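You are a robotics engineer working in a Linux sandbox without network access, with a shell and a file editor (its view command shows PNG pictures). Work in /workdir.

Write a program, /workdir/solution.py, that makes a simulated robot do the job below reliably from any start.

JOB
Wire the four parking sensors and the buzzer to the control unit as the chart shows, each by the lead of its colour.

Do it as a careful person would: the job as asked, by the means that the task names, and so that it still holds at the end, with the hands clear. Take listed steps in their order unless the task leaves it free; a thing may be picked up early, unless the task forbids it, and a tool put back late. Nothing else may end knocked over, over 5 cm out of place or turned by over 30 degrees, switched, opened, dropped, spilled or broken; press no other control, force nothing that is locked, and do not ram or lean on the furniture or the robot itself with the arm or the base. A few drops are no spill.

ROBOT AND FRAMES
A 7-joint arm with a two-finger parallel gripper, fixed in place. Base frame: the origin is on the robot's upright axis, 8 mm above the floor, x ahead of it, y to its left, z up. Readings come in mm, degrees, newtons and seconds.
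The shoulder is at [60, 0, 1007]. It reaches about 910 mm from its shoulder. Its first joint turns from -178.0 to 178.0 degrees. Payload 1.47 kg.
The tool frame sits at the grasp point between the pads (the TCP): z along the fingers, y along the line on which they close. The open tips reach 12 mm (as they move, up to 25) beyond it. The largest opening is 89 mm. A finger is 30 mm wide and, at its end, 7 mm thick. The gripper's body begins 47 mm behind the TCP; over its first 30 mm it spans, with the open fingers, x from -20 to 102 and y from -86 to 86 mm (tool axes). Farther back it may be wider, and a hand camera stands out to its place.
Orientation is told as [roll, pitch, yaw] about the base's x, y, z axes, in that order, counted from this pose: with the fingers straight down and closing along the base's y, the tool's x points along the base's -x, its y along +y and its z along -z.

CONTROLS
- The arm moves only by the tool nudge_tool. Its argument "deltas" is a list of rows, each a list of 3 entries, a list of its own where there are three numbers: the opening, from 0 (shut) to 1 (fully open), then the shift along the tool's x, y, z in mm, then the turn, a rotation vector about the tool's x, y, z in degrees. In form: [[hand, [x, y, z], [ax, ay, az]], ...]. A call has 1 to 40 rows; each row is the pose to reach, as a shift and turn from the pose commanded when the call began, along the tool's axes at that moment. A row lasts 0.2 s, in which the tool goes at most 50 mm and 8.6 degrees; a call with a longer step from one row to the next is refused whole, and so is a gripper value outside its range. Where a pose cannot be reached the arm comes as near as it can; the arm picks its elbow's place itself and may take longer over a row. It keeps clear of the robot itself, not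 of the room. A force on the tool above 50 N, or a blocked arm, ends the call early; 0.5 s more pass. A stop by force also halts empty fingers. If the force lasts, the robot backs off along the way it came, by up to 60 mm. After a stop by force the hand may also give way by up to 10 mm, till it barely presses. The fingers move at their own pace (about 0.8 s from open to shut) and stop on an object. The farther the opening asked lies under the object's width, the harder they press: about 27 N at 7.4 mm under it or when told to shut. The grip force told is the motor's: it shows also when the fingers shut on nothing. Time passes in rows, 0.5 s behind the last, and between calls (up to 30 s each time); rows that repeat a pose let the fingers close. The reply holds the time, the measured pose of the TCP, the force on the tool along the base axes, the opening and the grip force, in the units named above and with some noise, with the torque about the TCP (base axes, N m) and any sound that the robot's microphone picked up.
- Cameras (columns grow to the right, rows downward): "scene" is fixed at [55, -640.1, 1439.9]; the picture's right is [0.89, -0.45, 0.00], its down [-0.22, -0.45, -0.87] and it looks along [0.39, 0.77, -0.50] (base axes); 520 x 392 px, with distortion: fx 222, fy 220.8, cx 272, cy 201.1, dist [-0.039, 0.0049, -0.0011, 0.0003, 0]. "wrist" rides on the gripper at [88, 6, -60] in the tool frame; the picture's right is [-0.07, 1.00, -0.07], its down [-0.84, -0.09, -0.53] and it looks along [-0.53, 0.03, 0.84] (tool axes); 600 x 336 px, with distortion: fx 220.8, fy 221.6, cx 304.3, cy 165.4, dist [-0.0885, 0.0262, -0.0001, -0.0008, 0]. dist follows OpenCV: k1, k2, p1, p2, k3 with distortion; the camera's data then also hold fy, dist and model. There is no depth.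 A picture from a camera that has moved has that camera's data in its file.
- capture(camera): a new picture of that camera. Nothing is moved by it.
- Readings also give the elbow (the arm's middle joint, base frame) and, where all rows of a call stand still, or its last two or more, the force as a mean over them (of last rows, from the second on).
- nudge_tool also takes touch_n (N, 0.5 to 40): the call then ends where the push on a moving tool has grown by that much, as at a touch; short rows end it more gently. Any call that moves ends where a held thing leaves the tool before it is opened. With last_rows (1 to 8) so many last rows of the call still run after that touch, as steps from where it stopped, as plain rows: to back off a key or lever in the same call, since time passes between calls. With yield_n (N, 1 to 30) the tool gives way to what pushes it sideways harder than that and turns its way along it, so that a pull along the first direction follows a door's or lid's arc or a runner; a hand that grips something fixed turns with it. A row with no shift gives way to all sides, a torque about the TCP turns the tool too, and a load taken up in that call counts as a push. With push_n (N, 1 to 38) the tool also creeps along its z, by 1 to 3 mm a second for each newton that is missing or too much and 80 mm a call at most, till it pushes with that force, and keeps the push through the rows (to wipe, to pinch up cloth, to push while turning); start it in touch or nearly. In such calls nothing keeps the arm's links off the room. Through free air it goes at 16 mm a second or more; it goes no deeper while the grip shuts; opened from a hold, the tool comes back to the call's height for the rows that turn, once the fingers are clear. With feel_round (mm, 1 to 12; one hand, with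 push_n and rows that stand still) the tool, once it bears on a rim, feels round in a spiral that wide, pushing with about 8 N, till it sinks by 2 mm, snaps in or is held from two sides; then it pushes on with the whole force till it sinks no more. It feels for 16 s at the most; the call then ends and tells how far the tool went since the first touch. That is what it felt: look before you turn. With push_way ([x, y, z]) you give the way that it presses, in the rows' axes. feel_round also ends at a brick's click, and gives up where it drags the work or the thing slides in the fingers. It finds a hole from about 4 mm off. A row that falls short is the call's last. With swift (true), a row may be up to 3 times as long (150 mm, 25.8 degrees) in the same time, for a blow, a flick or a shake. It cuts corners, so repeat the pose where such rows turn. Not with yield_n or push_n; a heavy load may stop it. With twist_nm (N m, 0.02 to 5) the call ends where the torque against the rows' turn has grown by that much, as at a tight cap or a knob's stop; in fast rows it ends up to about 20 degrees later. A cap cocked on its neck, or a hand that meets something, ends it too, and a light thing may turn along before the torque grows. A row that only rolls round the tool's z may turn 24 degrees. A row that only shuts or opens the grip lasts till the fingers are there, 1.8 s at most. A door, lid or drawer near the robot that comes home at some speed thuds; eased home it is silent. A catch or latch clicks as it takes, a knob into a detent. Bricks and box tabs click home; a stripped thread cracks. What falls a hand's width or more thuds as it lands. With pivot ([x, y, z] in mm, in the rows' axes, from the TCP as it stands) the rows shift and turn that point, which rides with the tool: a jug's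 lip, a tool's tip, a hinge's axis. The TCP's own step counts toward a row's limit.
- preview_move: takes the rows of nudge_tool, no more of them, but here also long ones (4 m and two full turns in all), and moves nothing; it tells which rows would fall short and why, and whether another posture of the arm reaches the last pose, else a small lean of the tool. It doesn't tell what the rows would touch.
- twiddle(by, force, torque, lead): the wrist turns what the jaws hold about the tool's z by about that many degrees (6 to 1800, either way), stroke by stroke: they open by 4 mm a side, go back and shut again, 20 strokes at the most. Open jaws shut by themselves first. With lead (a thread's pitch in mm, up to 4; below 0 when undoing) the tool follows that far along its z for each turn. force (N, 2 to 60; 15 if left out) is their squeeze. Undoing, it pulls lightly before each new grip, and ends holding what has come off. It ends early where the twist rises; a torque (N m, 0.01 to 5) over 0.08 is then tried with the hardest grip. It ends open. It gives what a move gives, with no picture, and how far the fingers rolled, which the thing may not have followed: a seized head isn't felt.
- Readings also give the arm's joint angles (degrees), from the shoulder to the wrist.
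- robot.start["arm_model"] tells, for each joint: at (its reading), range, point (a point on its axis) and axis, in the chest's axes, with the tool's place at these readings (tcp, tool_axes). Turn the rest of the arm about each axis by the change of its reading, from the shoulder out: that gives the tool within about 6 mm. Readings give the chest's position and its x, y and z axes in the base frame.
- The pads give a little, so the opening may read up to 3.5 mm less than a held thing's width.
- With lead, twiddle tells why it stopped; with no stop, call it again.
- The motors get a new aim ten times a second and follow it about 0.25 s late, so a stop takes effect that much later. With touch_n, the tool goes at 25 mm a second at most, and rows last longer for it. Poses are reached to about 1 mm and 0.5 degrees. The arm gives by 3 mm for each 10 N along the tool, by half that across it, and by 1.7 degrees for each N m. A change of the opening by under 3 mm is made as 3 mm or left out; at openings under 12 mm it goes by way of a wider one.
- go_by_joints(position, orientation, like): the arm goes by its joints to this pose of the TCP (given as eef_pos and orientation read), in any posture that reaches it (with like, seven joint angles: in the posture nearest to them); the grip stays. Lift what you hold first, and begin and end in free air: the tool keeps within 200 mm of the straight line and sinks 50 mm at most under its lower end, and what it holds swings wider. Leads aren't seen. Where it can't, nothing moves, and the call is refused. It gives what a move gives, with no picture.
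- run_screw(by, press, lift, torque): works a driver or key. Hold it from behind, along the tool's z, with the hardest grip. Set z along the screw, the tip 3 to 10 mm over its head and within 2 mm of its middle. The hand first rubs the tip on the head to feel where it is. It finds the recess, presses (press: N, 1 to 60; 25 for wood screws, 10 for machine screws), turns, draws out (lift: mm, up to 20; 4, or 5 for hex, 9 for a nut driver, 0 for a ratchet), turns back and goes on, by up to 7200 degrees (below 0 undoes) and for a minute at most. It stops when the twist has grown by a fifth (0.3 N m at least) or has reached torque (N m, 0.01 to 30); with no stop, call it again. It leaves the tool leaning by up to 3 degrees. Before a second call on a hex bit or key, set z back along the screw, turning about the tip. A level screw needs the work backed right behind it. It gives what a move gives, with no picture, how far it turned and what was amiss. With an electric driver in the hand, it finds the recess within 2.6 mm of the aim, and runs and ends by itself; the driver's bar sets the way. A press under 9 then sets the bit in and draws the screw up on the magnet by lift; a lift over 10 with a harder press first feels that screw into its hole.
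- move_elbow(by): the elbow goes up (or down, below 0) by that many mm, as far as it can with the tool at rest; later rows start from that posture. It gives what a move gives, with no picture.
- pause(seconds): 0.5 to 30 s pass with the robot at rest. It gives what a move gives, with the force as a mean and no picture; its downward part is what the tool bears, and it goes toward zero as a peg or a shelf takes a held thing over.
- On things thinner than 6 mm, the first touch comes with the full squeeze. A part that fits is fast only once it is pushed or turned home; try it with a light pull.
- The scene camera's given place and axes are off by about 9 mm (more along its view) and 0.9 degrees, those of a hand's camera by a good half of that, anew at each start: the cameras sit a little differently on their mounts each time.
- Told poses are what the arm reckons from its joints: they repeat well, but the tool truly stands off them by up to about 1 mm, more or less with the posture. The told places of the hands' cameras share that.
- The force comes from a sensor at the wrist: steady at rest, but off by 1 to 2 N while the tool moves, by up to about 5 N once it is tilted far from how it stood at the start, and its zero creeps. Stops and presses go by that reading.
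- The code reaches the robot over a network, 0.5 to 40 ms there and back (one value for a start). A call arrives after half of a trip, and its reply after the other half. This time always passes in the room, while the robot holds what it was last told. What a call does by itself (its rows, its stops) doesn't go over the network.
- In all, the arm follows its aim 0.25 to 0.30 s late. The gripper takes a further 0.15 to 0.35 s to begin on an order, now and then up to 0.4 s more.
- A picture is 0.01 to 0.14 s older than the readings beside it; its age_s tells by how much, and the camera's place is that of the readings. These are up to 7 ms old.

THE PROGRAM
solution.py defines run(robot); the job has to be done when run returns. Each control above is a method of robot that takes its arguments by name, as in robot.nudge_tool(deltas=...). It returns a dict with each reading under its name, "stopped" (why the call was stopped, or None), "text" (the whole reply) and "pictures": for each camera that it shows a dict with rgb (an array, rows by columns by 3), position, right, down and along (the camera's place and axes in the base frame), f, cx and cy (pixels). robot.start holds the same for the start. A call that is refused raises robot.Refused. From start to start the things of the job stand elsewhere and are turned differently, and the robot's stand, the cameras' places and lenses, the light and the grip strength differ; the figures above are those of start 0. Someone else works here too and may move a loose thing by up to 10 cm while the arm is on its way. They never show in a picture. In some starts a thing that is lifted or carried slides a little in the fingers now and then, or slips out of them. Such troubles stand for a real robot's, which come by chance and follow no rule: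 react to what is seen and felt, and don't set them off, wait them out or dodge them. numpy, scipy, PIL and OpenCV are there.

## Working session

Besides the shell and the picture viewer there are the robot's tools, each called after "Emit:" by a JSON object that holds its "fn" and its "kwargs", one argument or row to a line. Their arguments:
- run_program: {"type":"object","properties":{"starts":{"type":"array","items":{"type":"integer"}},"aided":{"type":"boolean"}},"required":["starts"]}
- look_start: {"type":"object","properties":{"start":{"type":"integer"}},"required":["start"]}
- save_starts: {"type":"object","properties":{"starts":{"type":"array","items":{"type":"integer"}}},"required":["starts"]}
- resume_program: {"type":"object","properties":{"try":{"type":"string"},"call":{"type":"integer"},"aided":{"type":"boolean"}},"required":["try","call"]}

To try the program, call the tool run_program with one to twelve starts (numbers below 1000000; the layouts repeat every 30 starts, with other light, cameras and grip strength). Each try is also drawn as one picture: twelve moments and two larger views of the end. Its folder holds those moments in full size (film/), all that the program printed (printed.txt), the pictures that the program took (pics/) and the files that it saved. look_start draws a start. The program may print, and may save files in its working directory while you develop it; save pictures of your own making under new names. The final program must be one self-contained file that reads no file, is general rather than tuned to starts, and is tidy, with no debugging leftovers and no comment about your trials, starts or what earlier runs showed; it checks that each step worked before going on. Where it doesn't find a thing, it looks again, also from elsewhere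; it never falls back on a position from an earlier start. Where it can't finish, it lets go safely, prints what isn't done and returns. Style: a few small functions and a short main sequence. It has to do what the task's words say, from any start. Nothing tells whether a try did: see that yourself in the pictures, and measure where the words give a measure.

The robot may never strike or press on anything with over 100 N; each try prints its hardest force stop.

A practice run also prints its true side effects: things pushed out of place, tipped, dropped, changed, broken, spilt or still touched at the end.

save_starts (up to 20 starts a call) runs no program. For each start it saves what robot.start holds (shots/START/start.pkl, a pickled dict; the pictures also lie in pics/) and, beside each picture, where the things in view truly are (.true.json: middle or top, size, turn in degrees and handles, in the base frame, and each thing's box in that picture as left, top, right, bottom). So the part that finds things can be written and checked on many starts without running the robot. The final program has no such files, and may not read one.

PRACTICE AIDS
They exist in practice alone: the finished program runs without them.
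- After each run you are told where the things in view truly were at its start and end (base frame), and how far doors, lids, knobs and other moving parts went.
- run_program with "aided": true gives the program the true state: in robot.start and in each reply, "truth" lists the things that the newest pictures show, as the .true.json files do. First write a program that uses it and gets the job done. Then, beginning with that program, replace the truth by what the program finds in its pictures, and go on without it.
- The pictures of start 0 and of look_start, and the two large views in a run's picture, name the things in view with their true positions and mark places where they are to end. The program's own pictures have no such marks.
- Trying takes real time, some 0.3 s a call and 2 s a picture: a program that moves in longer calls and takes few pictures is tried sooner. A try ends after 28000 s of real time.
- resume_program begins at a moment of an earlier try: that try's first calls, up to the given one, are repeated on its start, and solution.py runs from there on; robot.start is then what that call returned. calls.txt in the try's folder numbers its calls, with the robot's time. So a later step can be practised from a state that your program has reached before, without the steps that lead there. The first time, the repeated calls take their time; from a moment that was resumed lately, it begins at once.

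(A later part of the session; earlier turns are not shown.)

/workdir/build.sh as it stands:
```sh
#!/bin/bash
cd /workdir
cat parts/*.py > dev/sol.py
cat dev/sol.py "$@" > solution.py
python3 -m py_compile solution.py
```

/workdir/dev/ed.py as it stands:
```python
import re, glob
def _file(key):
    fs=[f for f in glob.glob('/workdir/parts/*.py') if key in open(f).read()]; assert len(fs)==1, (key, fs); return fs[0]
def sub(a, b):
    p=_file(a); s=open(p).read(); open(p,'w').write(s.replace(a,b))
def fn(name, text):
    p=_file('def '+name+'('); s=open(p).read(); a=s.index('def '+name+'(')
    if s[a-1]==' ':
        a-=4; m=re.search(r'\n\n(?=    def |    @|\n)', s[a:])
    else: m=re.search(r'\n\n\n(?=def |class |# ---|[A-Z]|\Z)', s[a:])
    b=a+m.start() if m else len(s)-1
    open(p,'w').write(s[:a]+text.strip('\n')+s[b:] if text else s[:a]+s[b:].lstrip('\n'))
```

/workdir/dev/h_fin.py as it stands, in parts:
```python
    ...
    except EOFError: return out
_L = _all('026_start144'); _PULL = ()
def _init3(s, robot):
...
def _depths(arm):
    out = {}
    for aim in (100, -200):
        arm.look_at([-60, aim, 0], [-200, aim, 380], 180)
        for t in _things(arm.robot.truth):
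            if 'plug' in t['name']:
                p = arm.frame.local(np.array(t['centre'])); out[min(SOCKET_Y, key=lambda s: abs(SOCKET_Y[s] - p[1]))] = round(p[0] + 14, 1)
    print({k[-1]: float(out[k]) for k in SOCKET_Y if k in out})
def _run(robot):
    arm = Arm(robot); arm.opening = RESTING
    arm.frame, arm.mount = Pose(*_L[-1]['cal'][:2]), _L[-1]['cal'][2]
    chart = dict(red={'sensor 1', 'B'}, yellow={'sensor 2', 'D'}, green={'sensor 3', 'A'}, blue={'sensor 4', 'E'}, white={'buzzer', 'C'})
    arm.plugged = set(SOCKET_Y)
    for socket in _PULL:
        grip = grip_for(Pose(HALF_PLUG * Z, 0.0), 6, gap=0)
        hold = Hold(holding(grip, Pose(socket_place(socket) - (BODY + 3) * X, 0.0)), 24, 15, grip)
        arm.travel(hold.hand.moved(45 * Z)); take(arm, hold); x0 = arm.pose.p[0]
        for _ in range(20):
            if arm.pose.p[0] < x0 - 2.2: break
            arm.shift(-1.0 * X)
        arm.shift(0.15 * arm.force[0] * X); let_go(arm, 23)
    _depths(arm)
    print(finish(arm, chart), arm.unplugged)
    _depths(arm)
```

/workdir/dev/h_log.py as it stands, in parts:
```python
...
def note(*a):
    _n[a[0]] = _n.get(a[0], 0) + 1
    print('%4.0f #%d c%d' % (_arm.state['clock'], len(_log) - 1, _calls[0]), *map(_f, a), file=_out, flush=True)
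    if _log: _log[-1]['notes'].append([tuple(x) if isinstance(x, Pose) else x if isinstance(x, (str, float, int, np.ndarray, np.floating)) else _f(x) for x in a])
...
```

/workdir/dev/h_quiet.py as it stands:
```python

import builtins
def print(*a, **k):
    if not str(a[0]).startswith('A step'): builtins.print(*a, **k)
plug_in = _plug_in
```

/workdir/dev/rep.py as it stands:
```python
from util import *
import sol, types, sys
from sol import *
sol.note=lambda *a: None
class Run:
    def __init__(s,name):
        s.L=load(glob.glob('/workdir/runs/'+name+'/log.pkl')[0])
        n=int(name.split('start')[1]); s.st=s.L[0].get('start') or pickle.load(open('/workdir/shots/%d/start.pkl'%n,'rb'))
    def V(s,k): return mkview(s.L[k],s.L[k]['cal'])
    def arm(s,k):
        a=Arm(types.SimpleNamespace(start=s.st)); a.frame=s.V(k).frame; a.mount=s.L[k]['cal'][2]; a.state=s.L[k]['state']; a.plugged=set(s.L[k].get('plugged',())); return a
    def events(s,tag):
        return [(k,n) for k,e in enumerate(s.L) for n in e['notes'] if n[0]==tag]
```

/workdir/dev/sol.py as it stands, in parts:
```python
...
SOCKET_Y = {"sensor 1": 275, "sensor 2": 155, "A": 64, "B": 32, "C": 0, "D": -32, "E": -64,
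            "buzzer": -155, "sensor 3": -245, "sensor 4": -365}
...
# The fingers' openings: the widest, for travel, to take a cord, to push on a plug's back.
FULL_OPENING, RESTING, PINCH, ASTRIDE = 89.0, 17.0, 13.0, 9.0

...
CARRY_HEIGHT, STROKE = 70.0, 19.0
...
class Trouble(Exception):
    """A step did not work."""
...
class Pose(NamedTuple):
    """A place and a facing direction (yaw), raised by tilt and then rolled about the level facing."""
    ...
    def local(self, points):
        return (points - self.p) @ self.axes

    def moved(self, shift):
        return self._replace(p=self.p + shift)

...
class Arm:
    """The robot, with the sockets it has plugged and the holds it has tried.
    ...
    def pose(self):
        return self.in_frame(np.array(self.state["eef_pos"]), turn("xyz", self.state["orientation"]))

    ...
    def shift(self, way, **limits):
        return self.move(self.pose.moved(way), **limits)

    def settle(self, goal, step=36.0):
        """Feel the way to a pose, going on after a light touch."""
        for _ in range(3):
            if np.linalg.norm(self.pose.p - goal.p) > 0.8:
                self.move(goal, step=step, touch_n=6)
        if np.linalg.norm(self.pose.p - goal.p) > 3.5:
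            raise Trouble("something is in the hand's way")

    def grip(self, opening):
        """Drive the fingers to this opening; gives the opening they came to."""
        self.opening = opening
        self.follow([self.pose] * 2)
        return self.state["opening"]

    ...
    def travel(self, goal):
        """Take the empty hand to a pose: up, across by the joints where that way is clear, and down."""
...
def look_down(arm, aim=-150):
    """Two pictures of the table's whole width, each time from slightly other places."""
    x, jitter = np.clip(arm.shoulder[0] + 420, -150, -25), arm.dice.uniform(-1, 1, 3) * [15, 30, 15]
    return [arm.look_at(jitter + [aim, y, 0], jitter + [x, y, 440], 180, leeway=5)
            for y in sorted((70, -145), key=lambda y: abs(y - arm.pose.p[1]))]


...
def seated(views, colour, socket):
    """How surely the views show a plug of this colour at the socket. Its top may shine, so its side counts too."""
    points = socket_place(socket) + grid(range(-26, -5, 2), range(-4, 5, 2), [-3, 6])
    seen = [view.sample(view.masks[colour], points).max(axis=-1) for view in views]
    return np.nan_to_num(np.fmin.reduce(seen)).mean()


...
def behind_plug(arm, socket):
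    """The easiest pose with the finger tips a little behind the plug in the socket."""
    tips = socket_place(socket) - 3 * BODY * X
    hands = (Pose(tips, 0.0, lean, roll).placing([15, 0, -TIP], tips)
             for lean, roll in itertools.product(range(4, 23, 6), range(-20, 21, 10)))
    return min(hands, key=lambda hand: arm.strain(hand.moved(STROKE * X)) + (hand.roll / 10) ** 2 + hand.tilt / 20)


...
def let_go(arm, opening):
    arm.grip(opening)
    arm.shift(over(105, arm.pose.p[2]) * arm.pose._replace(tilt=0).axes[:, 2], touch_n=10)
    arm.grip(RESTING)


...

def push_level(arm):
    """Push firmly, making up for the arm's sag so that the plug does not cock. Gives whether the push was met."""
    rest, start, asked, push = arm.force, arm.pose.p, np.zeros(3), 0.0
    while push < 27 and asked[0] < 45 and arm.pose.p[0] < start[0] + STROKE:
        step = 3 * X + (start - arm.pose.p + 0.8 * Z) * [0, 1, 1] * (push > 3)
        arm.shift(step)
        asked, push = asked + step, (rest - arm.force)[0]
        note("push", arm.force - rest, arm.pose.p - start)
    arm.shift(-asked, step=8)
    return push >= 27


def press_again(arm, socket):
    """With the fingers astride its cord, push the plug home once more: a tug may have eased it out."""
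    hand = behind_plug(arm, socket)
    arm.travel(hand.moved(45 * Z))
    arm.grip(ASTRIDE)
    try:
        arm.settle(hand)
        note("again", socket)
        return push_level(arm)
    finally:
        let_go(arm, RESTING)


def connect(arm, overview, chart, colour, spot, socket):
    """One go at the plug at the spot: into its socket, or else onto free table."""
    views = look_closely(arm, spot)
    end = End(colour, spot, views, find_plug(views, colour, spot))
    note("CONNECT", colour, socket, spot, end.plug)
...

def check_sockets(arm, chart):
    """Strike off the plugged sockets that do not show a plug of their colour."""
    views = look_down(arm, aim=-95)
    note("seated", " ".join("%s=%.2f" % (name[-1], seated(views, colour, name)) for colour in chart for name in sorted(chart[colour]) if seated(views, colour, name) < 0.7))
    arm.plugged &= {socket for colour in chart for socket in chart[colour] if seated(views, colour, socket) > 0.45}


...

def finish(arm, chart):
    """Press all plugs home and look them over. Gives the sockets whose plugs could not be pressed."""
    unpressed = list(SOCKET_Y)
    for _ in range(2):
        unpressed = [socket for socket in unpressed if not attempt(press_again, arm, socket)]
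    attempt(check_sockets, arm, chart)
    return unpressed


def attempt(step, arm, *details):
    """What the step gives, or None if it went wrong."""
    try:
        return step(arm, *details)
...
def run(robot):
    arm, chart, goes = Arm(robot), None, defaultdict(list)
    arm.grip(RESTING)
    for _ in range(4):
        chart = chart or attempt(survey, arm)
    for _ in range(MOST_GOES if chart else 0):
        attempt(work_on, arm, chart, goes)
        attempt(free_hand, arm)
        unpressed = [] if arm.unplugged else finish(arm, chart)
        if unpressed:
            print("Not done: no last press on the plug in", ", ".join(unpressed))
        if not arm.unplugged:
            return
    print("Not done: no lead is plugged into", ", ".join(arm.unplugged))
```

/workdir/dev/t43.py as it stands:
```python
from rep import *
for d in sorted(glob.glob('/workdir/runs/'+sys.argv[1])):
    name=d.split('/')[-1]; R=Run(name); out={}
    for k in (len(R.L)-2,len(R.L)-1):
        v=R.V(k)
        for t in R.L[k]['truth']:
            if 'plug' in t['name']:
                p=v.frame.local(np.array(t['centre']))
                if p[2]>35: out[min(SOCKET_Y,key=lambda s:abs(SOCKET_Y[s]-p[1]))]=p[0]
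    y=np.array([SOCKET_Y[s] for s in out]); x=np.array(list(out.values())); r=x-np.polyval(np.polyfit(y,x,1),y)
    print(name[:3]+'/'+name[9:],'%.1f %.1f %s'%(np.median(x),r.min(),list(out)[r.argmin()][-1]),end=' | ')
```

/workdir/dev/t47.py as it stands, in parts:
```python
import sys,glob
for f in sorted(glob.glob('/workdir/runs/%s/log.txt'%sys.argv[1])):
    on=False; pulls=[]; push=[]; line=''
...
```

View /workdir/v/a.png

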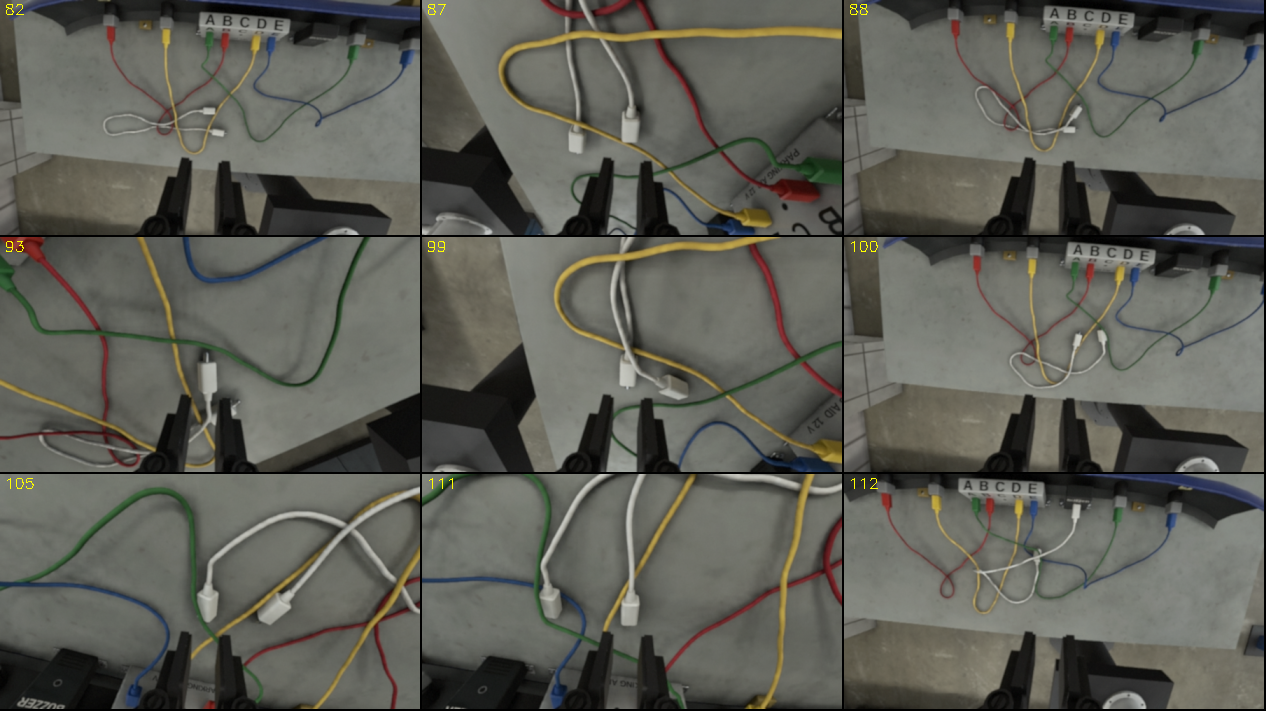

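```bash
cd /workdir/dev; python3 - <<'E'
from ed import *
sub('89.0, 17.0, 13.0, 9.0','89.0, 17.0, 13.0, 10.0')
fn('push_level','''def push_level(arm):
    """Push firmly, making up for the arm's sag so that the plug does not cock. Gives whether the push was met."""
    rest, start, asked, push = arm.force, arm.pose.p, np.zeros(3), 0.0
    while push < 27 and arm.pose.p[0] < start[0] + STROKE:
        step = 3 * X + (start - arm.pose.p + 0.8 * Z) * [0, 1, 1] * (push > 3)
        if asked[0] > 50 or not arm.shift(step):
            arm.shift(-STROKE * X, step=8)
            raise Trouble("the arm can't push here")
        asked, push = asked + step, (rest - arm.force)[0]
    note("pressed", arm.force - rest, arm.pose.p - start)
    arm.shift(-asked, step=8)
    return push >= 27
''')
fn('press_again','''def press_again(arm, socket):
    """With the fingers astride its cord, push the plug home once more: a tug may have eased it out.

    Gives whether it is fast. If not, the socket is struck off.
    """
    hand = behind_plug(arm, socket)
    arm.travel(hand.moved(45 * Z))
    arm.grip(ASTRIDE)
    try:
        arm.settle(hand)
        note("again", socket)
        if not push_level(arm):
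            arm.plugged.remove(socket)
    finally:
        let_go(arm, RESTING)
    return socket in arm.plugged
''')
fn('check_sockets','''def check_sockets(arm, chart, doubtful):
    """Strike off those of the doubtful sockets that do not show a plug of their colour."""
    views = look_down(arm, aim=-95)
    note("seated", " ".join("%s=%.2f" % (name[-1], seated(views, colour, name)) for colour in chart for name in sorted(chart[colour]) if seated(views, colour, name) < 0.7))
    arm.plugged -= {socket for colour in chart for socket in chart[colour] & doubtful
                    if seated(views, colour, socket) < 0.45}
''')
sub('''    else:
        check_sockets(arm, chart)''','''    else:
        check_sockets(arm, chart, arm.plugged)''')
fn('finish','''def finish(arm, chart):
    """Press all plugs home, and look at those that can't be pressed. Gives whether every socket has its plug."""
    pressed = set()
    for socket in 2 * list(SOCKET_Y):
        if socket in arm.plugged - pressed and attempt(press_again, arm, socket):
            pressed.add(socket)
    attempt(free_hand, arm)
    attempt(check_sockets, arm, chart, arm.plugged - pressed)
    if arm.plugged - pressed:
        print("Not done: no last press on the plug in", ", ".join(sorted(arm.plugged - pressed)))
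    return not arm.unplugged
''')
sub('''        unpressed = [] if arm.unplugged else finish(arm, chart)
        if unpressed:
            print("Not done: no last press on the plug in", ", ".join(unpressed))
        if not arm.unplugged:
            return
''','''        if not arm.unplugged and finish(arm, chart):
            return
''')
E
python3 mkfinal.py; cd ..; ./build.sh dev/h_log.py dev/h_quiet.py
```

```text
big plan_lay_down 23
unused def run
unused def __init__
unused def __init__
1214 lines
```

Emit:
{"fn": "run_program", "kwargs": {
  "starts": [210,215,234,220,222,241,244,248],
  "aided": true
}}

```text
start 210: the program ran to its end; ended at 1168 s after 665 calls; force stops 0; side effects: none; picture: runs/037_start210/film.png
truly, at the start (base frame, mm): red lead middle [485.0, 432.0, 734.0]; red plug middle [530.0, 276.0, 739.0], turned 125.0 degrees; red plug middle [566.0, 298.0, 739.0], turned 156.0 degrees; yellow lead middle [606.0, 330.0, 734.0]; yellow plug middle [540.0, 181.0, 739.0], turned 67.0 degrees; yellow plug middle [582.0, 182.0, 739.0], turned 131.0 degrees; green lead middle [584.0, -155.0, 734.0]; green plug middle [547.0, 18.0, 739.0], turned -90.0 degrees; green plug middle [595.0, -31.0, 739.0], turned -135.0 degrees; blue lead middle [465.0, -96.0, 734.0]; blue plug middle [435.0, 34.0, 739.0], turned -39.0 degrees; blue plug middle [479.0, 76.0, 739.0], turned -60.0 degrees; white lead middle [533.0, 273.0, 737.0]; white plug middle [427.0, 160.0, 739.0], turned -149.0 degrees; white plug middle [458.0, 132.0, 739.0], turned 52.0 degrees
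truly, at the end (base frame, mm): red lead middle [548.0, 314.0, 748.0]; red plug middle [663.0, 205.0, 777.0], turned 101.0 degrees; red plug middle [691.0, 446.0, 777.0], turned -97.0 degrees; yellow lead middle [599.0, 298.0, 750.0]; yellow plug middle [656.0, 142.0, 777.0], turned 176.0 degrees; yellow plug middle [677.0, 327.0, 777.0], turned 84.0 degrees; green lead middle [539.0, 74.0, 754.0]; green plug middle [667.0, 237.0, 777.0], turned -96.0 degrees; green plug middle [633.0, -70.0, 777.0], turned 84.0 degrees; blue lead middle [513.0, -20.0, 747.0]; blue plug middle [619.0, -189.0, 777.0], turned 85.0 degrees; blue plug middle [653.0, 110.0, 777.0], turned 156.0 degrees; white lead middle [559.0, 196.0, 752.0]; white plug middle [642.0, 20.0, 776.0], turned 93.0 degrees; white plug middle [660.0, 173.0, 777.0], turned -163.0 degrees
clock 1167 {'CONNECT': 12, 'pinch': 2, 'lay': 2} 1153 s 61 cpu 232 MB

start 215: the program ran to its end; ended at 1337 s after 741 calls; force stops 0; side effects: none; picture: runs/037_start215/film.png
truly, at the start (base frame, mm): red lead middle [410.0, 619.0, 747.0]; red plug middle [398.0, 472.0, 751.0], turned -114.0 degrees; red plug middle [428.0, 460.0, 751.0], turned 112.0 degrees; yellow lead middle [512.0, 488.0, 746.0]; yellow plug middle [550.0, 319.0, 751.0], turned -157.0 degrees; yellow plug middle [549.0, 358.0, 751.0], turned -8.0 degrees; green lead middle [573.0, 123.0, 746.0]; green plug middle [498.0, 251.0, 751.0], turned -98.0 degrees; green plug middle [551.0, 283.0, 751.0], turned 47.0 degrees; blue lead middle [362.0, 189.0, 746.0]; blue plug middle [310.0, 364.0, 751.0], turned 143.0 degrees; blue plug middle [412.0, 321.0, 751.0], turned -121.0 degrees; white lead middle [359.0,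 502.0, 746.0]; white plug middle [365.0, 365.0, 751.0], turned -96.0 degrees; white plug middle [456.0, 363.0, 751.0], turned 22.0 degrees
truly, at the end (base frame, mm): red lead middle [453.0, 470.0, 763.0]; red plug middle [565.0, 412.0, 788.0], turned 138.0 degrees; red plug middle [554.0, 654.0, 788.0], turned -87.0 degrees; yellow lead middle [461.0, 409.0, 770.0]; yellow plug middle [567.0, 348.0, 787.0], turned 167.0 degrees; yellow plug middle [560.0, 534.0, 788.0], turned -92.0 degrees; green lead middle [512.0, 274.0, 775.0]; green plug middle [577.0, 135.0, 788.0], turned 92.0 degrees; green plug middle [564.0, 444.0, 788.0], turned -96.0 degrees; blue lead middle [470.0, 184.0, 766.0]; blue plug middle [569.0, 316.0, 788.0], turned -96.0 degrees; blue plug middle [582.0, 15.0, 788.0], turned 90.0 degrees; white lead middle [476.0, 358.0, 767.0]; white plug middle [573.0, 225.0, 788.0], turned -88.0 degrees; white plug middle [567.0, 380.0, 788.0], turned -138.0 degrees
clock 1336 {'CONNECT': 14, 'pinch': 4, 'lay': 4} 1402 s 71 cpu 231 MB

start 234: the program ran to its end; ended at 1344 s after 755 calls; force stops 0; side effects: none; picture: runs/037_start234/film.png
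truly, at the start (base frame, mm): red lead middle [408.0, 307.0, 753.0]; red plug middle [476.0, 166.0, 756.0], turned -142.0 degrees; red plug middle [550.0, 214.0, 756.0], turned -155.0 degrees; yellow lead middle [340.0, 441.0, 751.0]; yellow plug middle [450.0, 302.0, 756.0], turned 134.0 degrees; yellow plug middle [466.0, 403.0, 756.0], turned -18.0 degrees; green lead middle [727.0, 45.0, 751.0]; green plug middle [618.0, 116.0, 756.0], turned -10.0 degrees; green plug middle [614.0, 169.0, 756.0], turned 24.0 degrees; blue lead middle [508.0, -85.0, 750.0]; blue plug middle [481.0, 75.0, 756.0], turned -17.0 degrees; blue plug middle [539.0, 66.0, 756.0], turned -13.0 degrees; white lead middle [179.0, 328.0, 751.0]; white plug middle [332.0, 198.0, 756.0], turned -159.0 degrees; white plug middle [278.0, 309.0, 756.0], turned -47.0 degrees
truly, at the end (base frame, mm): red lead middle [423.0, 358.0, 796.0]; red plug middle [359.0, 525.0, 793.0], turned 132.0 degrees; red plug middle [511.0, 335.0, 792.0], turned 136.0 degrees; yellow lead middle [391.0, 249.0, 768.0]; yellow plug middle [551.0, 286.0, 793.0], turned 130.0 degrees; yellow plug middle [434.0, 431.0, 793.0], turned 131.0 degrees; green lead middle [502.0, 165.0, 767.0]; green plug middle [685.0, 120.0, 793.0], turned -139.0 degrees; green plug middle [491.0, 360.0, 793.0], turned 127.0 degrees; blue lead middle [561.0, 59.0, 763.0]; blue plug middle [572.0, 261.0, 793.0], turned 127.0 degrees; blue plug middle [761.0, 27.0, 793.0], turned 38.0 degrees; white lead middle [451.0, 203.0, 770.0]; white plug middle [629.0, 190.0, 793.0], turned -34.0 degrees; white plug middle [532.0, 311.0, 793.0], turned 129.0 degrees
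clock 1343 {'CHART': 1, 'CONNECT': 14, 'pinch': 4, 'lay': 4, 'SNAG': 1} 1364 s 75 cpu 229 MB

start 220: the program ran to its end; ended at 1478 s after 828 calls; force stops 0; side effects: none; picture: runs/037_start220/film.png
truly, at the start (base frame, mm): red lead middle [554.0, -7.0, 748.0]; red plug middle [516.0, -136.0, 751.0], turned -67.0 degrees; red plug middle [556.0, -180.0, 751.0], turned -95.0 degrees; yellow lead middle [606.0, 37.0, 747.0]; yellow plug middle [569.0, -118.0, 751.0], turned -96.0 degrees; yellow plug middle [610.0, -124.0, 751.0], turned 85.0 degrees; green lead middle [568.0, -382.0, 746.0]; green plug middle [551.0, -226.0, 751.0], turned 50.0 degrees; green plug middle [608.0, -226.0, 751.0], turned -161.0 degrees; blue lead middle [499.0, -440.0, 747.0]; blue plug middle [398.0, -321.0, 751.0], turned -25.0 degrees; blue plug middle [513.0, -267.0, 751.0], turned -55.0 degrees; white lead middle [461.0, -70.0, 746.0]; white plug middle [354.0, -194.0, 751.0], turned -95.0 degrees; white plug middle [409.0, -207.0, 751.0], turned -48.0 degrees
truly, at the end (base frame, mm): red lead middle [521.0, -14.0, 760.0]; red plug middle [651.0, 103.0, 788.0], turned 90.0 degrees; red plug middle [642.0, -140.0, 788.0], turned -93.0 degrees; yellow lead middle [532.0, -87.0, 761.0]; yellow plug middle [647.0, -17.0, 788.0], turned 91.0 degrees; yellow plug middle [640.0, -204.0, 788.0], turned -91.0 degrees; green lead middle [546.0, -285.0, 770.0]; green plug middle [631.0, -416.0, 788.0], turned -12.0 degrees; green plug middle [643.0, -109.0, 788.0], turned 84.0 degrees; blue lead middle [497.0, -382.0, 760.0]; blue plug middle [638.0, -236.0, 788.0], turned 32.0 degrees; blue plug middle [627.0, -536.0, 788.0], turned -92.0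 degrees; white lead middle [584.0, -270.0, 762.0]; white plug middle [641.0, -172.0, 787.0], turned 90.0 degrees; white plug middle [635.0, -327.0, 788.0], turned -29.0 degrees
clock 1477 {'CONNECT': 15, 'MISS': 8, 'lay': 4, 'pinch': 4, 'TROUBLE': 1} 1502 s 83 cpu 230 MB

start 222: the program ran to its end; ended at 1512 s after 818 calls; force stops 0; side effects: none; picture: runs/037_start222/film.png
truly, at the start (base frame, mm): red lead middle [686.0, 74.0, 743.0]; red plug middle [569.0, 4.0, 748.0], turned 125.0 degrees; red plug middle [544.0, -26.0, 748.0], turned -62.0 degrees; yellow lead middle [602.0, -121.0, 766.0]; yellow plug middle [638.0, -105.0, 749.0], turned 125.0 degrees; yellow plug middle [627.0, -149.0, 748.0], turned -45.0 degrees; green lead middle [291.0, -390.0, 743.0]; green plug middle [393.0, -259.0, 748.0], turned -136.0 degrees; green plug middle [435.0, -329.0, 748.0], turned 179.0 degrees; blue lead middle [305.0, -173.0, 743.0]; blue plug middle [472.0, -70.0, 748.0], turned 73.0 degrees; blue plug middle [434.0, -200.0, 748.0], turned 147.0 degrees; white lead middle [517.0, 53.0, 743.0]; white plug middle [371.0, -11.0, 748.0], turned -164.0 degrees; white plug middle [387.0, -32.0, 748.0], turned -103.0 degrees
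truly, at the end (base frame, mm): red lead middle [579.0, -26.0, 755.0]; red plug middle [760.0, -36.0, 786.0], turned 163.0 degrees; red plug middle [582.0, -202.0, 785.0], turned 126.0 degrees; yellow lead middle [544.0, -150.0, 759.0]; yellow plug middle [536.0, -245.0, 785.0], turned -140.0 degrees; yellow plug middle [672.0, -118.0, 786.0], turned 43.0 degrees; green lead middle [428.0, -213.0, 758.0]; green plug middle [380.0, -391.0, 786.0], turned 45.0 degrees; green plug middle [606.0, -180.0, 786.0], turned 145.0 degrees; blue lead middle [353.0, -272.0, 765.0]; blue plug middle [512.0, -267.0, 785.0], turned -128.0 degrees; blue plug middle [293.0, -473.0, 786.0], turned 168.0 degrees; white lead middle [404.0, -172.0, 763.0]; white plug middle [559.0, -224.0, 786.0], turned 155.0 degrees; white plug middle [446.0, -330.0, 786.0], turned 43.0 degrees
clock 1511 {'CONNECT': 17, 'pinch': 7, 'lay': 7, 'TROUBLE': 1, 'REFUSED': 1} 1468 s 96 cpu 231 MB

start 241: the program ran to its end; ended at 1468 s after 825 calls; force stops 0; side effects: none; picture: runs/037_start241/film.png
truly, at the start (base frame, mm): red lead middle [541.0, -366.0, 733.0]; red plug middle [389.0, -431.0, 738.0], turned 111.0 degrees; red plug middle [454.0, -499.0, 738.0], turned -108.0 degrees; yellow lead middle [453.0, -588.0, 735.0]; yellow plug middle [329.0, -551.0, 739.0], turned 124.0 degrees; yellow plug middle [295.0, -592.0, 738.0], turned -146.0 degrees; green lead middle [25.0, -504.0, 737.0]; green plug middle [179.0, -533.0, 738.0], turned -121.0 degrees; green plug middle [151.0, -602.0, 738.0], turned -140.0 degrees; blue lead middle [56.0, -482.0, 736.0]; blue plug middle [205.0, -425.0, 738.0], turned 133.0 degrees; blue plug middle [216.0, -465.0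, 738.0], turned 137.0 degrees; white lead middle [460.0, -338.0, 735.0]; white plug middle [336.0, -405.0, 739.0], turned 174.0 degrees; white plug middle [294.0, -352.0, 738.0], turned 119.0 degrees
truly, at the end (base frame, mm): red lead middle [464.0, -472.0, 747.0]; red plug middle [331.0, -611.0, 775.0], turned 76.0 degrees; red plug middle [573.0, -617.0, 776.0], turned 177.0 degrees; yellow lead middle [371.0, -478.0, 745.0]; yellow plug middle [453.0, -614.0, 776.0], turned 177.0 degrees; yellow plug middle [267.0, -609.0, 775.0], turned 112.0 degrees; green lead middle [191.0, -566.0, 757.0]; green plug middle [54.0, -604.0, 775.0], turned -7.0 degrees; green plug middle [363.0, -612.0, 776.0], turned 167.0 degrees; blue lead middle [108.0, -558.0, 759.0]; blue plug middle [235.0, -608.0, 776.0], turned -144.0 degrees; blue plug middle [-66.0, -601.0, 776.0], turned -2.0 degrees; white lead middle [223.0, -478.0, 747.0]; white plug middle [299.0, -610.0, 776.0], turned 171.0 degrees; white plug middle [143.0, -606.0, 776.0], turned 178.0 degrees
clock 1467 {'CONNECT': 15, 'pinch': 4, 'lay': 5, 'MISS': 7} 1654 s 85 cpu 232 MB

start 244: the program ran to its end; ended at 1236 s after 689 calls; force stops 0; side effects: none; picture: runs/037_start244/film.png
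truly, at the start (base frame, mm): red lead middle [297.0, 443.0, 745.0]; red plug middle [414.0, 337.0, 749.0], turned -110.0 degrees; red plug middle [440.0, 370.0, 749.0], turned -157.0 degrees; yellow lead middle [283.0, 491.0, 747.0]; yellow plug middle [410.0, 432.0, 750.0], turned 23.0 degrees; yellow plug middle [447.0, 476.0, 749.0], turned 56.0 degrees; green lead middle [694.0, 282.0, 744.0]; green plug middle [565.0, 322.0, 749.0], turned 25.0 degrees; green plug middle [543.0, 352.0, 749.0], turned -49.0 degrees; blue lead middle [635.0, 132.0, 745.0]; blue plug middle [568.0, 229.0, 750.0], turned -146.0 degrees; blue plug middle [553.0, 264.0, 749.0], turned -7.0 degrees; white lead middle [188.0, 490.0, 745.0]; white plug middle [267.0, 350.0, 749.0], turned 102.0 degrees; white plug middle [279.0, 362.0, 749.0], turned -46.0 degrees
truly, at the end (base frame, mm): red lead middle [326.0, 457.0, 761.0]; red plug middle [476.0, 495.0, 787.0], turned 140.0 degrees; red plug middle [286.0, 645.0, 787.0], turned -174.0 degrees; yellow lead middle [368.0, 414.0, 756.0]; yellow plug middle [380.0, 571.0, 787.0], turned 147.0 degrees; yellow plug middle [526.0, 455.0, 786.0], turned 145.0 degrees; green lead middle [501.0, 332.0, 757.0]; green plug middle [693.0, 324.0, 787.0], turned -28.0 degrees; green plug middle [451.0, 515.0, 787.0], turned 142.0 degrees; blue lead middle [601.0, 250.0, 758.0]; blue plug middle [788.0, 249.0, 787.0], turned -37.0 degrees; blue plug middle [552.0, 435.0, 787.0], turned 137.0 degrees; white lead middle [440.0, 416.0, 774.0]; white plug middle [623.0, 379.0, 787.0], turned -37.0 degrees; white plug middle [501.0, 475.0, 787.0], turned 141.0 degrees
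clock 1235 {'CONNECT': 13, 'pinch': 3, 'lay': 3, 'MISS': 1} 1197 s 66 cpu 230 MB

start 248: the program ran to its end; ended at 1223 s after 684 calls; force stops 0; side effects: none; picture: runs/037_start248/film.png
truly, at the start (base frame, mm): red lead middle [508.0, 562.0, 744.0]; red plug middle [406.0, 426.0, 749.0], turned 166.0 degrees; red plug middle [522.0, 400.0, 749.0], turned -33.0 degrees; yellow lead middle [576.0, 478.0, 745.0]; yellow plug middle [548.0, 329.0, 749.0], turned -106.0 degrees; yellow plug middle [575.0, 315.0, 749.0], turned 118.0 degrees; green lead middle [528.0, 107.0, 744.0]; green plug middle [508.0, 273.0, 749.0], turned 133.0 degrees; green plug middle [549.0, 251.0, 749.0], turned -141.0 degrees; blue lead middle [446.0, 58.0, 744.0]; blue plug middle [434.0, 179.0, 749.0], turned -87.0 degrees; blue plug middle [473.0, 242.0, 749.0], turned 72.0 degrees; white lead middle [316.0, 394.0, 726.0]; white plug middle [331.0, 237.0, 749.0], turned -161.0 degrees; white plug middle [371.0, 251.0, 749.0], turned -159.0 degrees
truly, at the end (base frame, mm): red lead middle [487.0, 450.0, 758.0]; red plug middle [617.0, 311.0, 786.0], turned -98.0 degrees; red plug middle [645.0, 552.0, 786.0], turned -97.0 degrees; yellow lead middle [484.0, 355.0, 756.0]; yellow plug middle [631.0, 433.0, 786.0], turned -98.0 degrees; yellow plug middle [610.0, 248.0, 786.0], turned 148.0 degrees; green lead middle [502.0, 214.0, 765.0]; green plug middle [621.0, 343.0, 786.0], turned -118.0 degrees; green plug middle [585.0, 36.0, 786.0], turned 83.0 degrees; blue lead middle [462.0, 95.0, 758.0]; blue plug middle [571.0, -82.0, 786.0], turned 83.0 degrees; blue plug middle [606.0, 216.0, 786.0], turned 178.0 degrees; white lead middle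 [463.0, 223.0, 776.0]; white plug middle [614.0, 280.0, 786.0], turned -96.0 degrees; white plug middle [595.0, 126.0, 786.0], turned -126.0 degrees
clock 1222 {'CONNECT': 12, 'pinch': 2, 'TROUBLE': 1, 'lay': 1} 1088 s 57 cpu 228 MB
```

```bash
cd /workdir/dev; R=$(ls ../runs | tail -1 | cut -c1-3); python3 t43.py "${R}_start*"; echo; cd ../runs; grep "TROUBLE\|SNAG\|HEARD" ${R}_*/log.txt | sed 's/\/log.txt//; s/stopped in row//; s/TROUBLE//' | cut -c10-80; grep -h pressed ${R}_*/log.txt | awk '{print $8}' | tr -d '[' | sort -n | tr '\n' ' '; grep -c "stopped" ${R}_*/moves.txt | tr '\n' ' '
```

```text
037/210 -13.1 -0.6 r | 037/215 -13.8 -0.7 D | 037/220 -13.5 -0.4 3 | 037/222 -13.5 -0.5 E | 037/234 -13.0 -0.6 B | 037/241 -14.0 -0.4 E | 037/244 -14.4 -0.4 D | 037/248 -13.4 -0.4 r | 
220: 693 #55 c380  the fingers did not get it
222: 816 #70 c418   1: the force on the tool changed by as much as was 
234: 563 #50 c312 SNAG <[-51.1 -4.8 111.3] [0.5 12.2 -18.5]>
248: 325 #31 c169  something is in the hand's way
5.1 14.7 14.7 14.7 14.7 14.8 14.8 14.8 14.9 14.9 15.0 15.0 15.0 15.0 15.1 15.1 15.1 15.1 15.1 15.1 15.1 15.1 15.2 15.2 15.2 15.2 15.2 15.2 15.2 15.3 15.3 15.3 15.3 15.3 15.3 15.4 15.5 15.5 15.5 15.5 15.5 15.5 15.6 15.6 15.6 15.6 15.6 15.6 15.6 15.7 15.7 15.7 15.7 15.7 15.8 15.8 15.8 15.8 15.8 15.8 15.8 15.9 15.9 15.9 15.9 16.0 16.0 16.0 16.0 16.0 16.0 16.1 16.1 16.1 16.1 16.2 16.2 16.3 16.3 16.3 037_start210/moves.txt:0 037_start215/moves.txt:2 037_start220/moves.txt:2 037_start222/moves.txt:2 037_start234/moves.txt:2 037_start241/moves.txt:2 037_start244/moves.txt:1 037_start248/moves.txt:4 
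```

```bash
cd /workdir/runs; for s in 220 241; do echo == $s; awk '/CONNECT/{buf=""} {buf=buf $0 "\n"} /lay/{ if (gsub(/MISS/,"MISS",buf)>5) printf "%s", buf}' 037_start$s/log.txt | grep -v MISS | grep -B1 "CONNECT\|hover\|carry\|ease" | grep -v "ease\|^--\| end " | cut -c6-130; done
```

```text
== 220
#43 c236 CONNECT white C [-320.0 -60.0 0.0] <[-335.0 -43.5 9.6] [147.8 0.3 0.0]>
#44 c240 hold 1.07 (<[-327.8 -48.0 28.9] [148.1 10.8 0.0]> 27 15.00) [4.6 0.0 -21.2]
#44 c240 hover 1.00 <[-335.0 -43.5 8.9] [148.1 -1.2 0.0]>
#44 c246 carry 2.91 -148.09 10
#44 c252 push [-17.4 1.8 5.4] 1.42 [-3.6 67.1] False
#44 c264 push [-34.1 0.9 6.7] 9.76 [-5.0 71.6] False
#44 c274 push [-31.0 1.5 6.8] 4.54 [-4.1 61.9] False
#44 c286 push [-33.2 1.2 5.4] 10.26 [-4.9 71.9] False
#44 c295 push [-17.5 1.1 3.9] 4.36 [-1.8 65.0] False
#44 c303 push [-19.0 1.0 4.8] 3.55 [-7.0 65.2] False
#44 c311 push [-16.6 1.4 3.5] 4.03 [-4.0 59.6] False
== 241
#89 c508 CONNECT white buzzer [-264.0 -22.0 0.0] <[-264.7 -24.3 8.4] [-102.4 1.2 0.0]>
#90 c512 hold 0.84 (<[-262.6 -15.5 29.1] [-102.1 12.4 0.0]> 27 15.00) [4.3 -0.0 -22.3]
#90 c512 hover 1.00 <[-264.5 -24.4 8.3] [-102.1 0.4 0.0]>
#90 c518 carry 2.15 102.09 -10
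#90 c530 push [-36.5 -1.3 6.1] 8.10 [-151.2 68.1] False
#90 c541 push [-32.6 -0.8 6.8] 8.11 [-151.4 67.5] False
#90 c549 push [-24.8 -0.9 7.5] 2.20 [-151.5 65.9] False
#90 c556 push [-17.7 -0.5 5.0] 0.80 [-151.1 72.3] False
#90 c569 push [-34.7 -1.7 6.0] 9.87 [-151.3 67.2] False
#90 c582 push [-35.3 -0.6 6.0] 8.94 [-151.7 66.8] False
#90 c589 push [-18.9 -0.1 6.0] 1.00 [-151.3 62.3] False
```

```bash
cd /workdir/runs; awk '$1 ~ /^c5(1[6-9]|2[0-9]|3[0-2])$/' 037_start241/moves.txt | cut -c1-82; awk '$1 ~ /^c2(4[4-9]|5[0-9]|6[0-5])$/' 037_start220/moves.txt | cut -c1-82; grep -A14 "CONNECT white buzzer" 037_start241/log.txt | tail -9 | cut -c6-80; cd ../dev; python3 - <<'E'
from rep import *
for n,k,p in (('037_start220',44,[-335,-43.5,9]),('037_start241',90,[-264.5,-24.4,8.3])):
    R=Run(n); v=R.V(k)
    for t in R.L[k]['truth']:
        if t['name']=='white plug': print(v.frame.local(np.array(t['centre'])).round(1), {a:b for a,b in t.items() if a in('tilt','turn','yaw','size')}, v.frame.yaw)
E
```

```text
c516 nudge 2 1019 <[-262.2 -16.1 28.4] [-102.5 12.7 -0.2]> [0.1 -0.4 0.1] 26.9 [-5
c517 nudge 2 1020 <[-262.6 -14.8 29.8] [-101.9 12.3 0.0]> [0.1 -0.4 0.1] 26.9 [-53
c518 nudge 2 1021 <[-262.6 -14.9 29.8] [-102.0 12.3 0.0]> [0.0 -0.5 0.1] 15.1 [-53
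c519 nudge 28 1036 <[-38.8 -151.2 90.6] [0.1 12.2 -9.9]> [-0.2 -0.4 -0.2] 15.1 [ -
c520 nudge 2 1038 <[-37.7 -151.4 68.4] [0.0 11.9 -10.3]> [-0.1 -0.4 0.3] 15.1 [ -7
c521 nudge 2 1039 <[-37.1 -151.4 67.7] [0.0 11.8 -9.5]> [-0.3 -0.5 0.2] 15.1 [ -75
c522 nudge 2 1040 <[-34.1 -151.1 67.2] [0.0 11.8 -9.5]> [-0.8 -0.4 0.2] 15.1 [ -76
c523 nudge 2 1041 <[-31.8 -151.3 67.0] [0.0 11.6 -9.5]> [-3.5 0.0 0.5] 15.1 [ -76 
c524 nudge 2 1042 <[-30.9 -151.4 67.1] [-0.0 11.2 -9.6]> [-9.1 -0.6 2.1] 15.1 [ -7
c525 nudge 2 1043 <[-30.7 -151.3 67.3] [0.0 10.8 -9.7]> [-18.0 -0.8 6.1] 15.1 [ -7
c526 nudge 2 1044 <[-27.2 -151.3 67.6] [-0.0 10.8 -9.6]> [-17.4 -0.8 4.4] 15.1 [ -
c527 nudge 2 1045 <[-26.2 -151.3 67.8] [-0.0 10.5 -9.7]> [-20.8 -1.0 5.0] 15.1 [ -
c528 nudge 2 1046 <[-25.4 -151.3 68.1] [0.0 10.0 -9.8]> [-27.3 -1.5 6.4] 15.1 [ -7
c529 nudge 2 1047 <[-25.0 -151.4 68.3] [0.3 9.4 -9.9]> [-31.5 -1.3 5.2] 14.8 [ -76
c530 nudge 2 1048 <[-24.0 -151.2 68.1] [0.3 9.0 -10.0]> [-36.8 -1.9 6.3] 14.8 [ -7
c531 nudge 6 1049 <[-24.8 -151.7 66.8] [0.0 11.8 -9.5]> [2.6 -1.2 -3.2] 14.8 [ -76
c532 nudge 4 1051 <[-38.6 -150.8 68.5] [-0.1 12.3 -9.9]> [0.3 -0.5 0.0] 14.8 [ -75
c244 nudge 2 460 <[-327.4 -47.2 29.2] [147.9 10.5 0.0]> [-0.8 0.1 0.5] 27.4 [-32  
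c245 nudge 2 460 <[-327.6 -48.7 29.3] [147.9 11.2 0.1]> [-0.7 0.1 0.5] 27.4 [-32  
c246 nudge 2 462 <[-327.6 -48.7 29.3] [148.4 11.2 0.1]> [-0.8 0.1 0.6] 15.6 [-32  
c247 nudge 34 477 <[-38.8 -4.3 89.7] [-0.1 12.1 9.9]> [-0.7 -0.1 0.3] 15.6 [-20  2
c248 nudge 2 479 <[-37.3 -3.2 66.8] [-0.1 12.1 9.9]> [-0.7 -0.1 0.4] 15.6 [-20  28
c249 nudge 2 480 <[-33.7 -3.6 66.5] [-0.1 12.1 9.9]> [-1.0 0.1 0.4] 15.6 [-20  29 
c250 nudge 2 481 <[-31.2 -3.5 66.7] [-0.0 11.9 9.9]> [-4.2 0.6 1.5] 15.6 [-20  29 
c251 nudge 2 482 <[-31.0 -3.5 66.9] [-0.1 11.5 10.0]> [-10.8 1.0 2.9] 15.6 [-20  2
c252 nudge 2 483 <[-30.9 -3.6 67.1] [-0.0 11.1 10.1]> [-18.1 1.6 5.8] 15.6 [-20  3
c253 nudge 3 484 <[-31.9 -3.9 66.9] [-0.1 12.1 9.9]> [-0.7 0.2 0.2] 15.6 [-20  29 
c254 nudge 3 485 <[-37.4 -3.7 66.6] [-0.1 12.1 9.9]> [-0.6 -0.0 0.2] 15.6 [-20  28
c255 nudge 2 486 <[-37.5 -3.6 68.7] [-0.1 12.1 9.9]> [-0.9 0.2 0.3] 15.6 [-20  28 
c256 nudge 2 487 <[-34.2 -3.3 68.3] [-0.1 12.1 9.9]> [-0.6 -0.3 0.4] 15.6 [-20  28
c257 nudge 2 488 <[-30.9 -2.7 68.1] [-0.1 12.0 9.9]> [-2.2 0.7 0.3] 15.6 [-20  29 
c258 nudge 2 489 <[-30.4 -3.3 68.7] [-0.0 11.6 10.0]> [-8.8 1.0 2.8] 15.6 [-20  29
c259 nudge 2 490 <[-30.1 -3.4 68.9] [-0.1 11.2 10.0]> [-14.6 1.3 4.2] 15.6 [-20  3
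c260 nudge 2 491 <[-29.5 -3.9 69.0] [0.0 10.6 10.3]> [-22.2 1.8 7.3] 15.6 [-20  30
c261 nudge 2 492 <[-29.2 -4.0 69.4] [-0.1 10.0 10.4]> [-27.4 2.1 7.1] 15.2 [-19  3
c262 nudge 2 493 <[-23.3 -4.8 71.4] [-0.2 10.4 10.2]> [-22.9 0.4 4.4] 15.2 [-19  3
c263 nudge 2 494 <[-23.1 -4.9 71.6] [-0.4 9.9 10.3]> [-29.5 0.6 6.0] 15.2 [-19  31
c264 nudge 2 495 <[-22.7 -5.0 71.6] [-0.5 9.5 10.4]> [-35.0 1.1 7.0] 15.2 [-19  31
c265 nudge 5 496 <[-23.7 -4.7 70.6] [0.1 12.0 10.1]> [2.1 0.1 -3.0] 15.2 [-21  30 
#96 c625 push [0.0 -0.3 0.0] -1.30 [-151.4 65.5] False
#96 c626 push [-3.9 -0.1 0.4] 0.60 [-151.7 65.0] False
#96 c627 push [-8.1 0.2 1.8] 2.11 [-151.7 65.0] False
#96 c628 push [-12.6 -1.0 3.5] 3.60 [-151.7 64.7] False
#96 c629 push [-18.0 -1.2 4.8] 4.71 [-152.1 64.3] False
#96 c630 push [-18.5 -1.2 2.8] 7.41 [-152.0 64.8] False
#96 c631 push [-22.1 -0.9 3.1] 8.92 [-152.0 64.8] True
#96 c632 ease [0.1 0.0 -0.4]
#96 c640 again sensor 1
[-333.9  -43.8    5.8] {'size': [15.0, 15.0, 46.0], 'yaw': 178.0, 'tilt': 82} -2.1188989567567607
[ -13.5 -156.    44.8] {'size': [15.0, 15.0, 46.0], 'yaw': -172.0, 'tilt': 92} -2.1188989567567607
[-14.1   0.4  45.4] {'size': [15.0, 15.0, 46.0], 'yaw': -49.0, 'tilt': 90} -91.48436995288665
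[-263.5  -25.     7.4] {'size': [15.0, 15.0, 46.0], 'yaw': -124.0, 'tilt': 90} -91.48436995288665
```

```bash
cd /workdir; python3 - <<'E'
s=open('dev/h_fin.py').read()
s=s[:s.index('def _run(robot)')].replace('026_start144','037_start234')+'''def _run(robot):
    arm, goes = Arm(robot), defaultdict(list); arm.opening = RESTING
    arm.frame, arm.mount = Pose(*_L[-1]['cal'][:2]), _L[-1]['cal'][2]
    chart = dict(red={'sensor 1', 'B'}, yellow={'sensor 2', 'D'}, green={'sensor 3', 'A'}, blue={'sensor 4', 'E'}, white={'buzzer', 'C'})
    arm.plugged = set(SOCKET_Y); attempt(free_hand, arm)
    print(finish(arm, chart), arm.unplugged)
    for _ in range(14):
        attempt(work_on, arm, chart, goes)
        attempt(free_hand, arm)
        if not arm.unplugged and finish(arm, chart): break
    print(arm.unplugged); _depths(arm)
'''
open('dev/h_fin2.py','w').write(s)
E
./build.sh dev/h_log.py dev/h_quiet.py dev/h_fin2.py; sed -n 786,792p runs/029_start234/calls.txt
```

```text
786 1262.1 s nudge_tool
787 1263.4 s nudge_tool
788 1264.4 s nudge_tool
789 1265.6 s nudge_tool
790 1266.8 s nudge_tool
791 1273.5 s go_by_joints
792 1274.8 s nudge_tool
```

Emit:
{"fn": "resume_program", "kwargs": {
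  "try": "029_start234",
  "call": 790,
  "aided": true
}}

```text
start 234: the program ran to its end; ended at 2565 s after 749 calls; force stops 2, the hardest at 68 N; side effects: none; picture: runs/038_start234/film.png
truly, at the start (base frame, mm): red lead middle [408.0, 307.0, 753.0]; red plug middle [476.0, 166.0, 756.0], turned -142.0 degrees; red plug middle [550.0, 214.0, 756.0], turned -155.0 degrees; yellow lead middle [340.0, 441.0, 751.0]; yellow plug middle [450.0, 302.0, 756.0], turned 134.0 degrees; yellow plug middle [466.0, 403.0, 756.0], turned -18.0 degrees; green lead middle [727.0, 45.0, 751.0]; green plug middle [618.0, 116.0, 756.0], turned -10.0 degrees; green plug middle [614.0, 169.0, 756.0], turned 24.0 degrees; blue lead middle [508.0, -85.0, 750.0]; blue plug middle [481.0, 75.0, 756.0], turned -17.0 degrees; blue plug middle [539.0, 66.0, 756.0], turned -13.0 degrees; white lead middle [179.0, 328.0, 751.0]; white plug middle [332.0, 198.0, 756.0], turned -159.0 degrees; white plug middle [278.0, 309.0, 756.0], turned -47.0 degrees
truly, at the end (base frame, mm): red lead middle [323.0, 341.0, 770.0]; red plug middle [358.0, 524.0, 793.0], turned 148.0 degrees; red plug middle [396.0, 280.0, 759.0], turned 66.0 degrees; yellow lead middle [412.0, 246.0, 766.0]; yellow plug middle [552.0, 286.0, 793.0], turned 133.0 degrees; yellow plug middle [434.0, 431.0, 793.0], turned 137.0 degrees; green lead middle [494.0, 182.0, 771.0]; green plug middle [685.0, 120.0, 793.0], turned 105.0 degrees; green plug middle [491.0, 360.0, 793.0], turned 124.0 degrees; blue lead middle [547.0, 79.0, 767.0]; blue plug middle [572.0, 261.0, 793.0], turned 124.0 degrees; blue plug middle [760.0, 27.0, 793.0], turned 13.0 degrees; white lead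 middle [475.0, 187.0, 770.0]; white plug middle [431.0, 62.0, 757.0], turned -147.0 degrees; white plug middle [628.0, 190.0, 793.0], turned 128.0 degrees
False ['B', 'C', 'buzzer']
['B', 'C']
{'1': 0.1, '2': 0.8, 'A': 0.6, 'D': 1.5, 'E': 1.4, 'r': 0.3, '3': 0.7, '4': 0.6}
clock 2564 {'HEARD': 1, 'CONNECT': 14, 'pinch': 9, 'lay': 11, 'TROUBLE': 3, 'MISS': 14} 2549 s 85 cpu 230 MB
```

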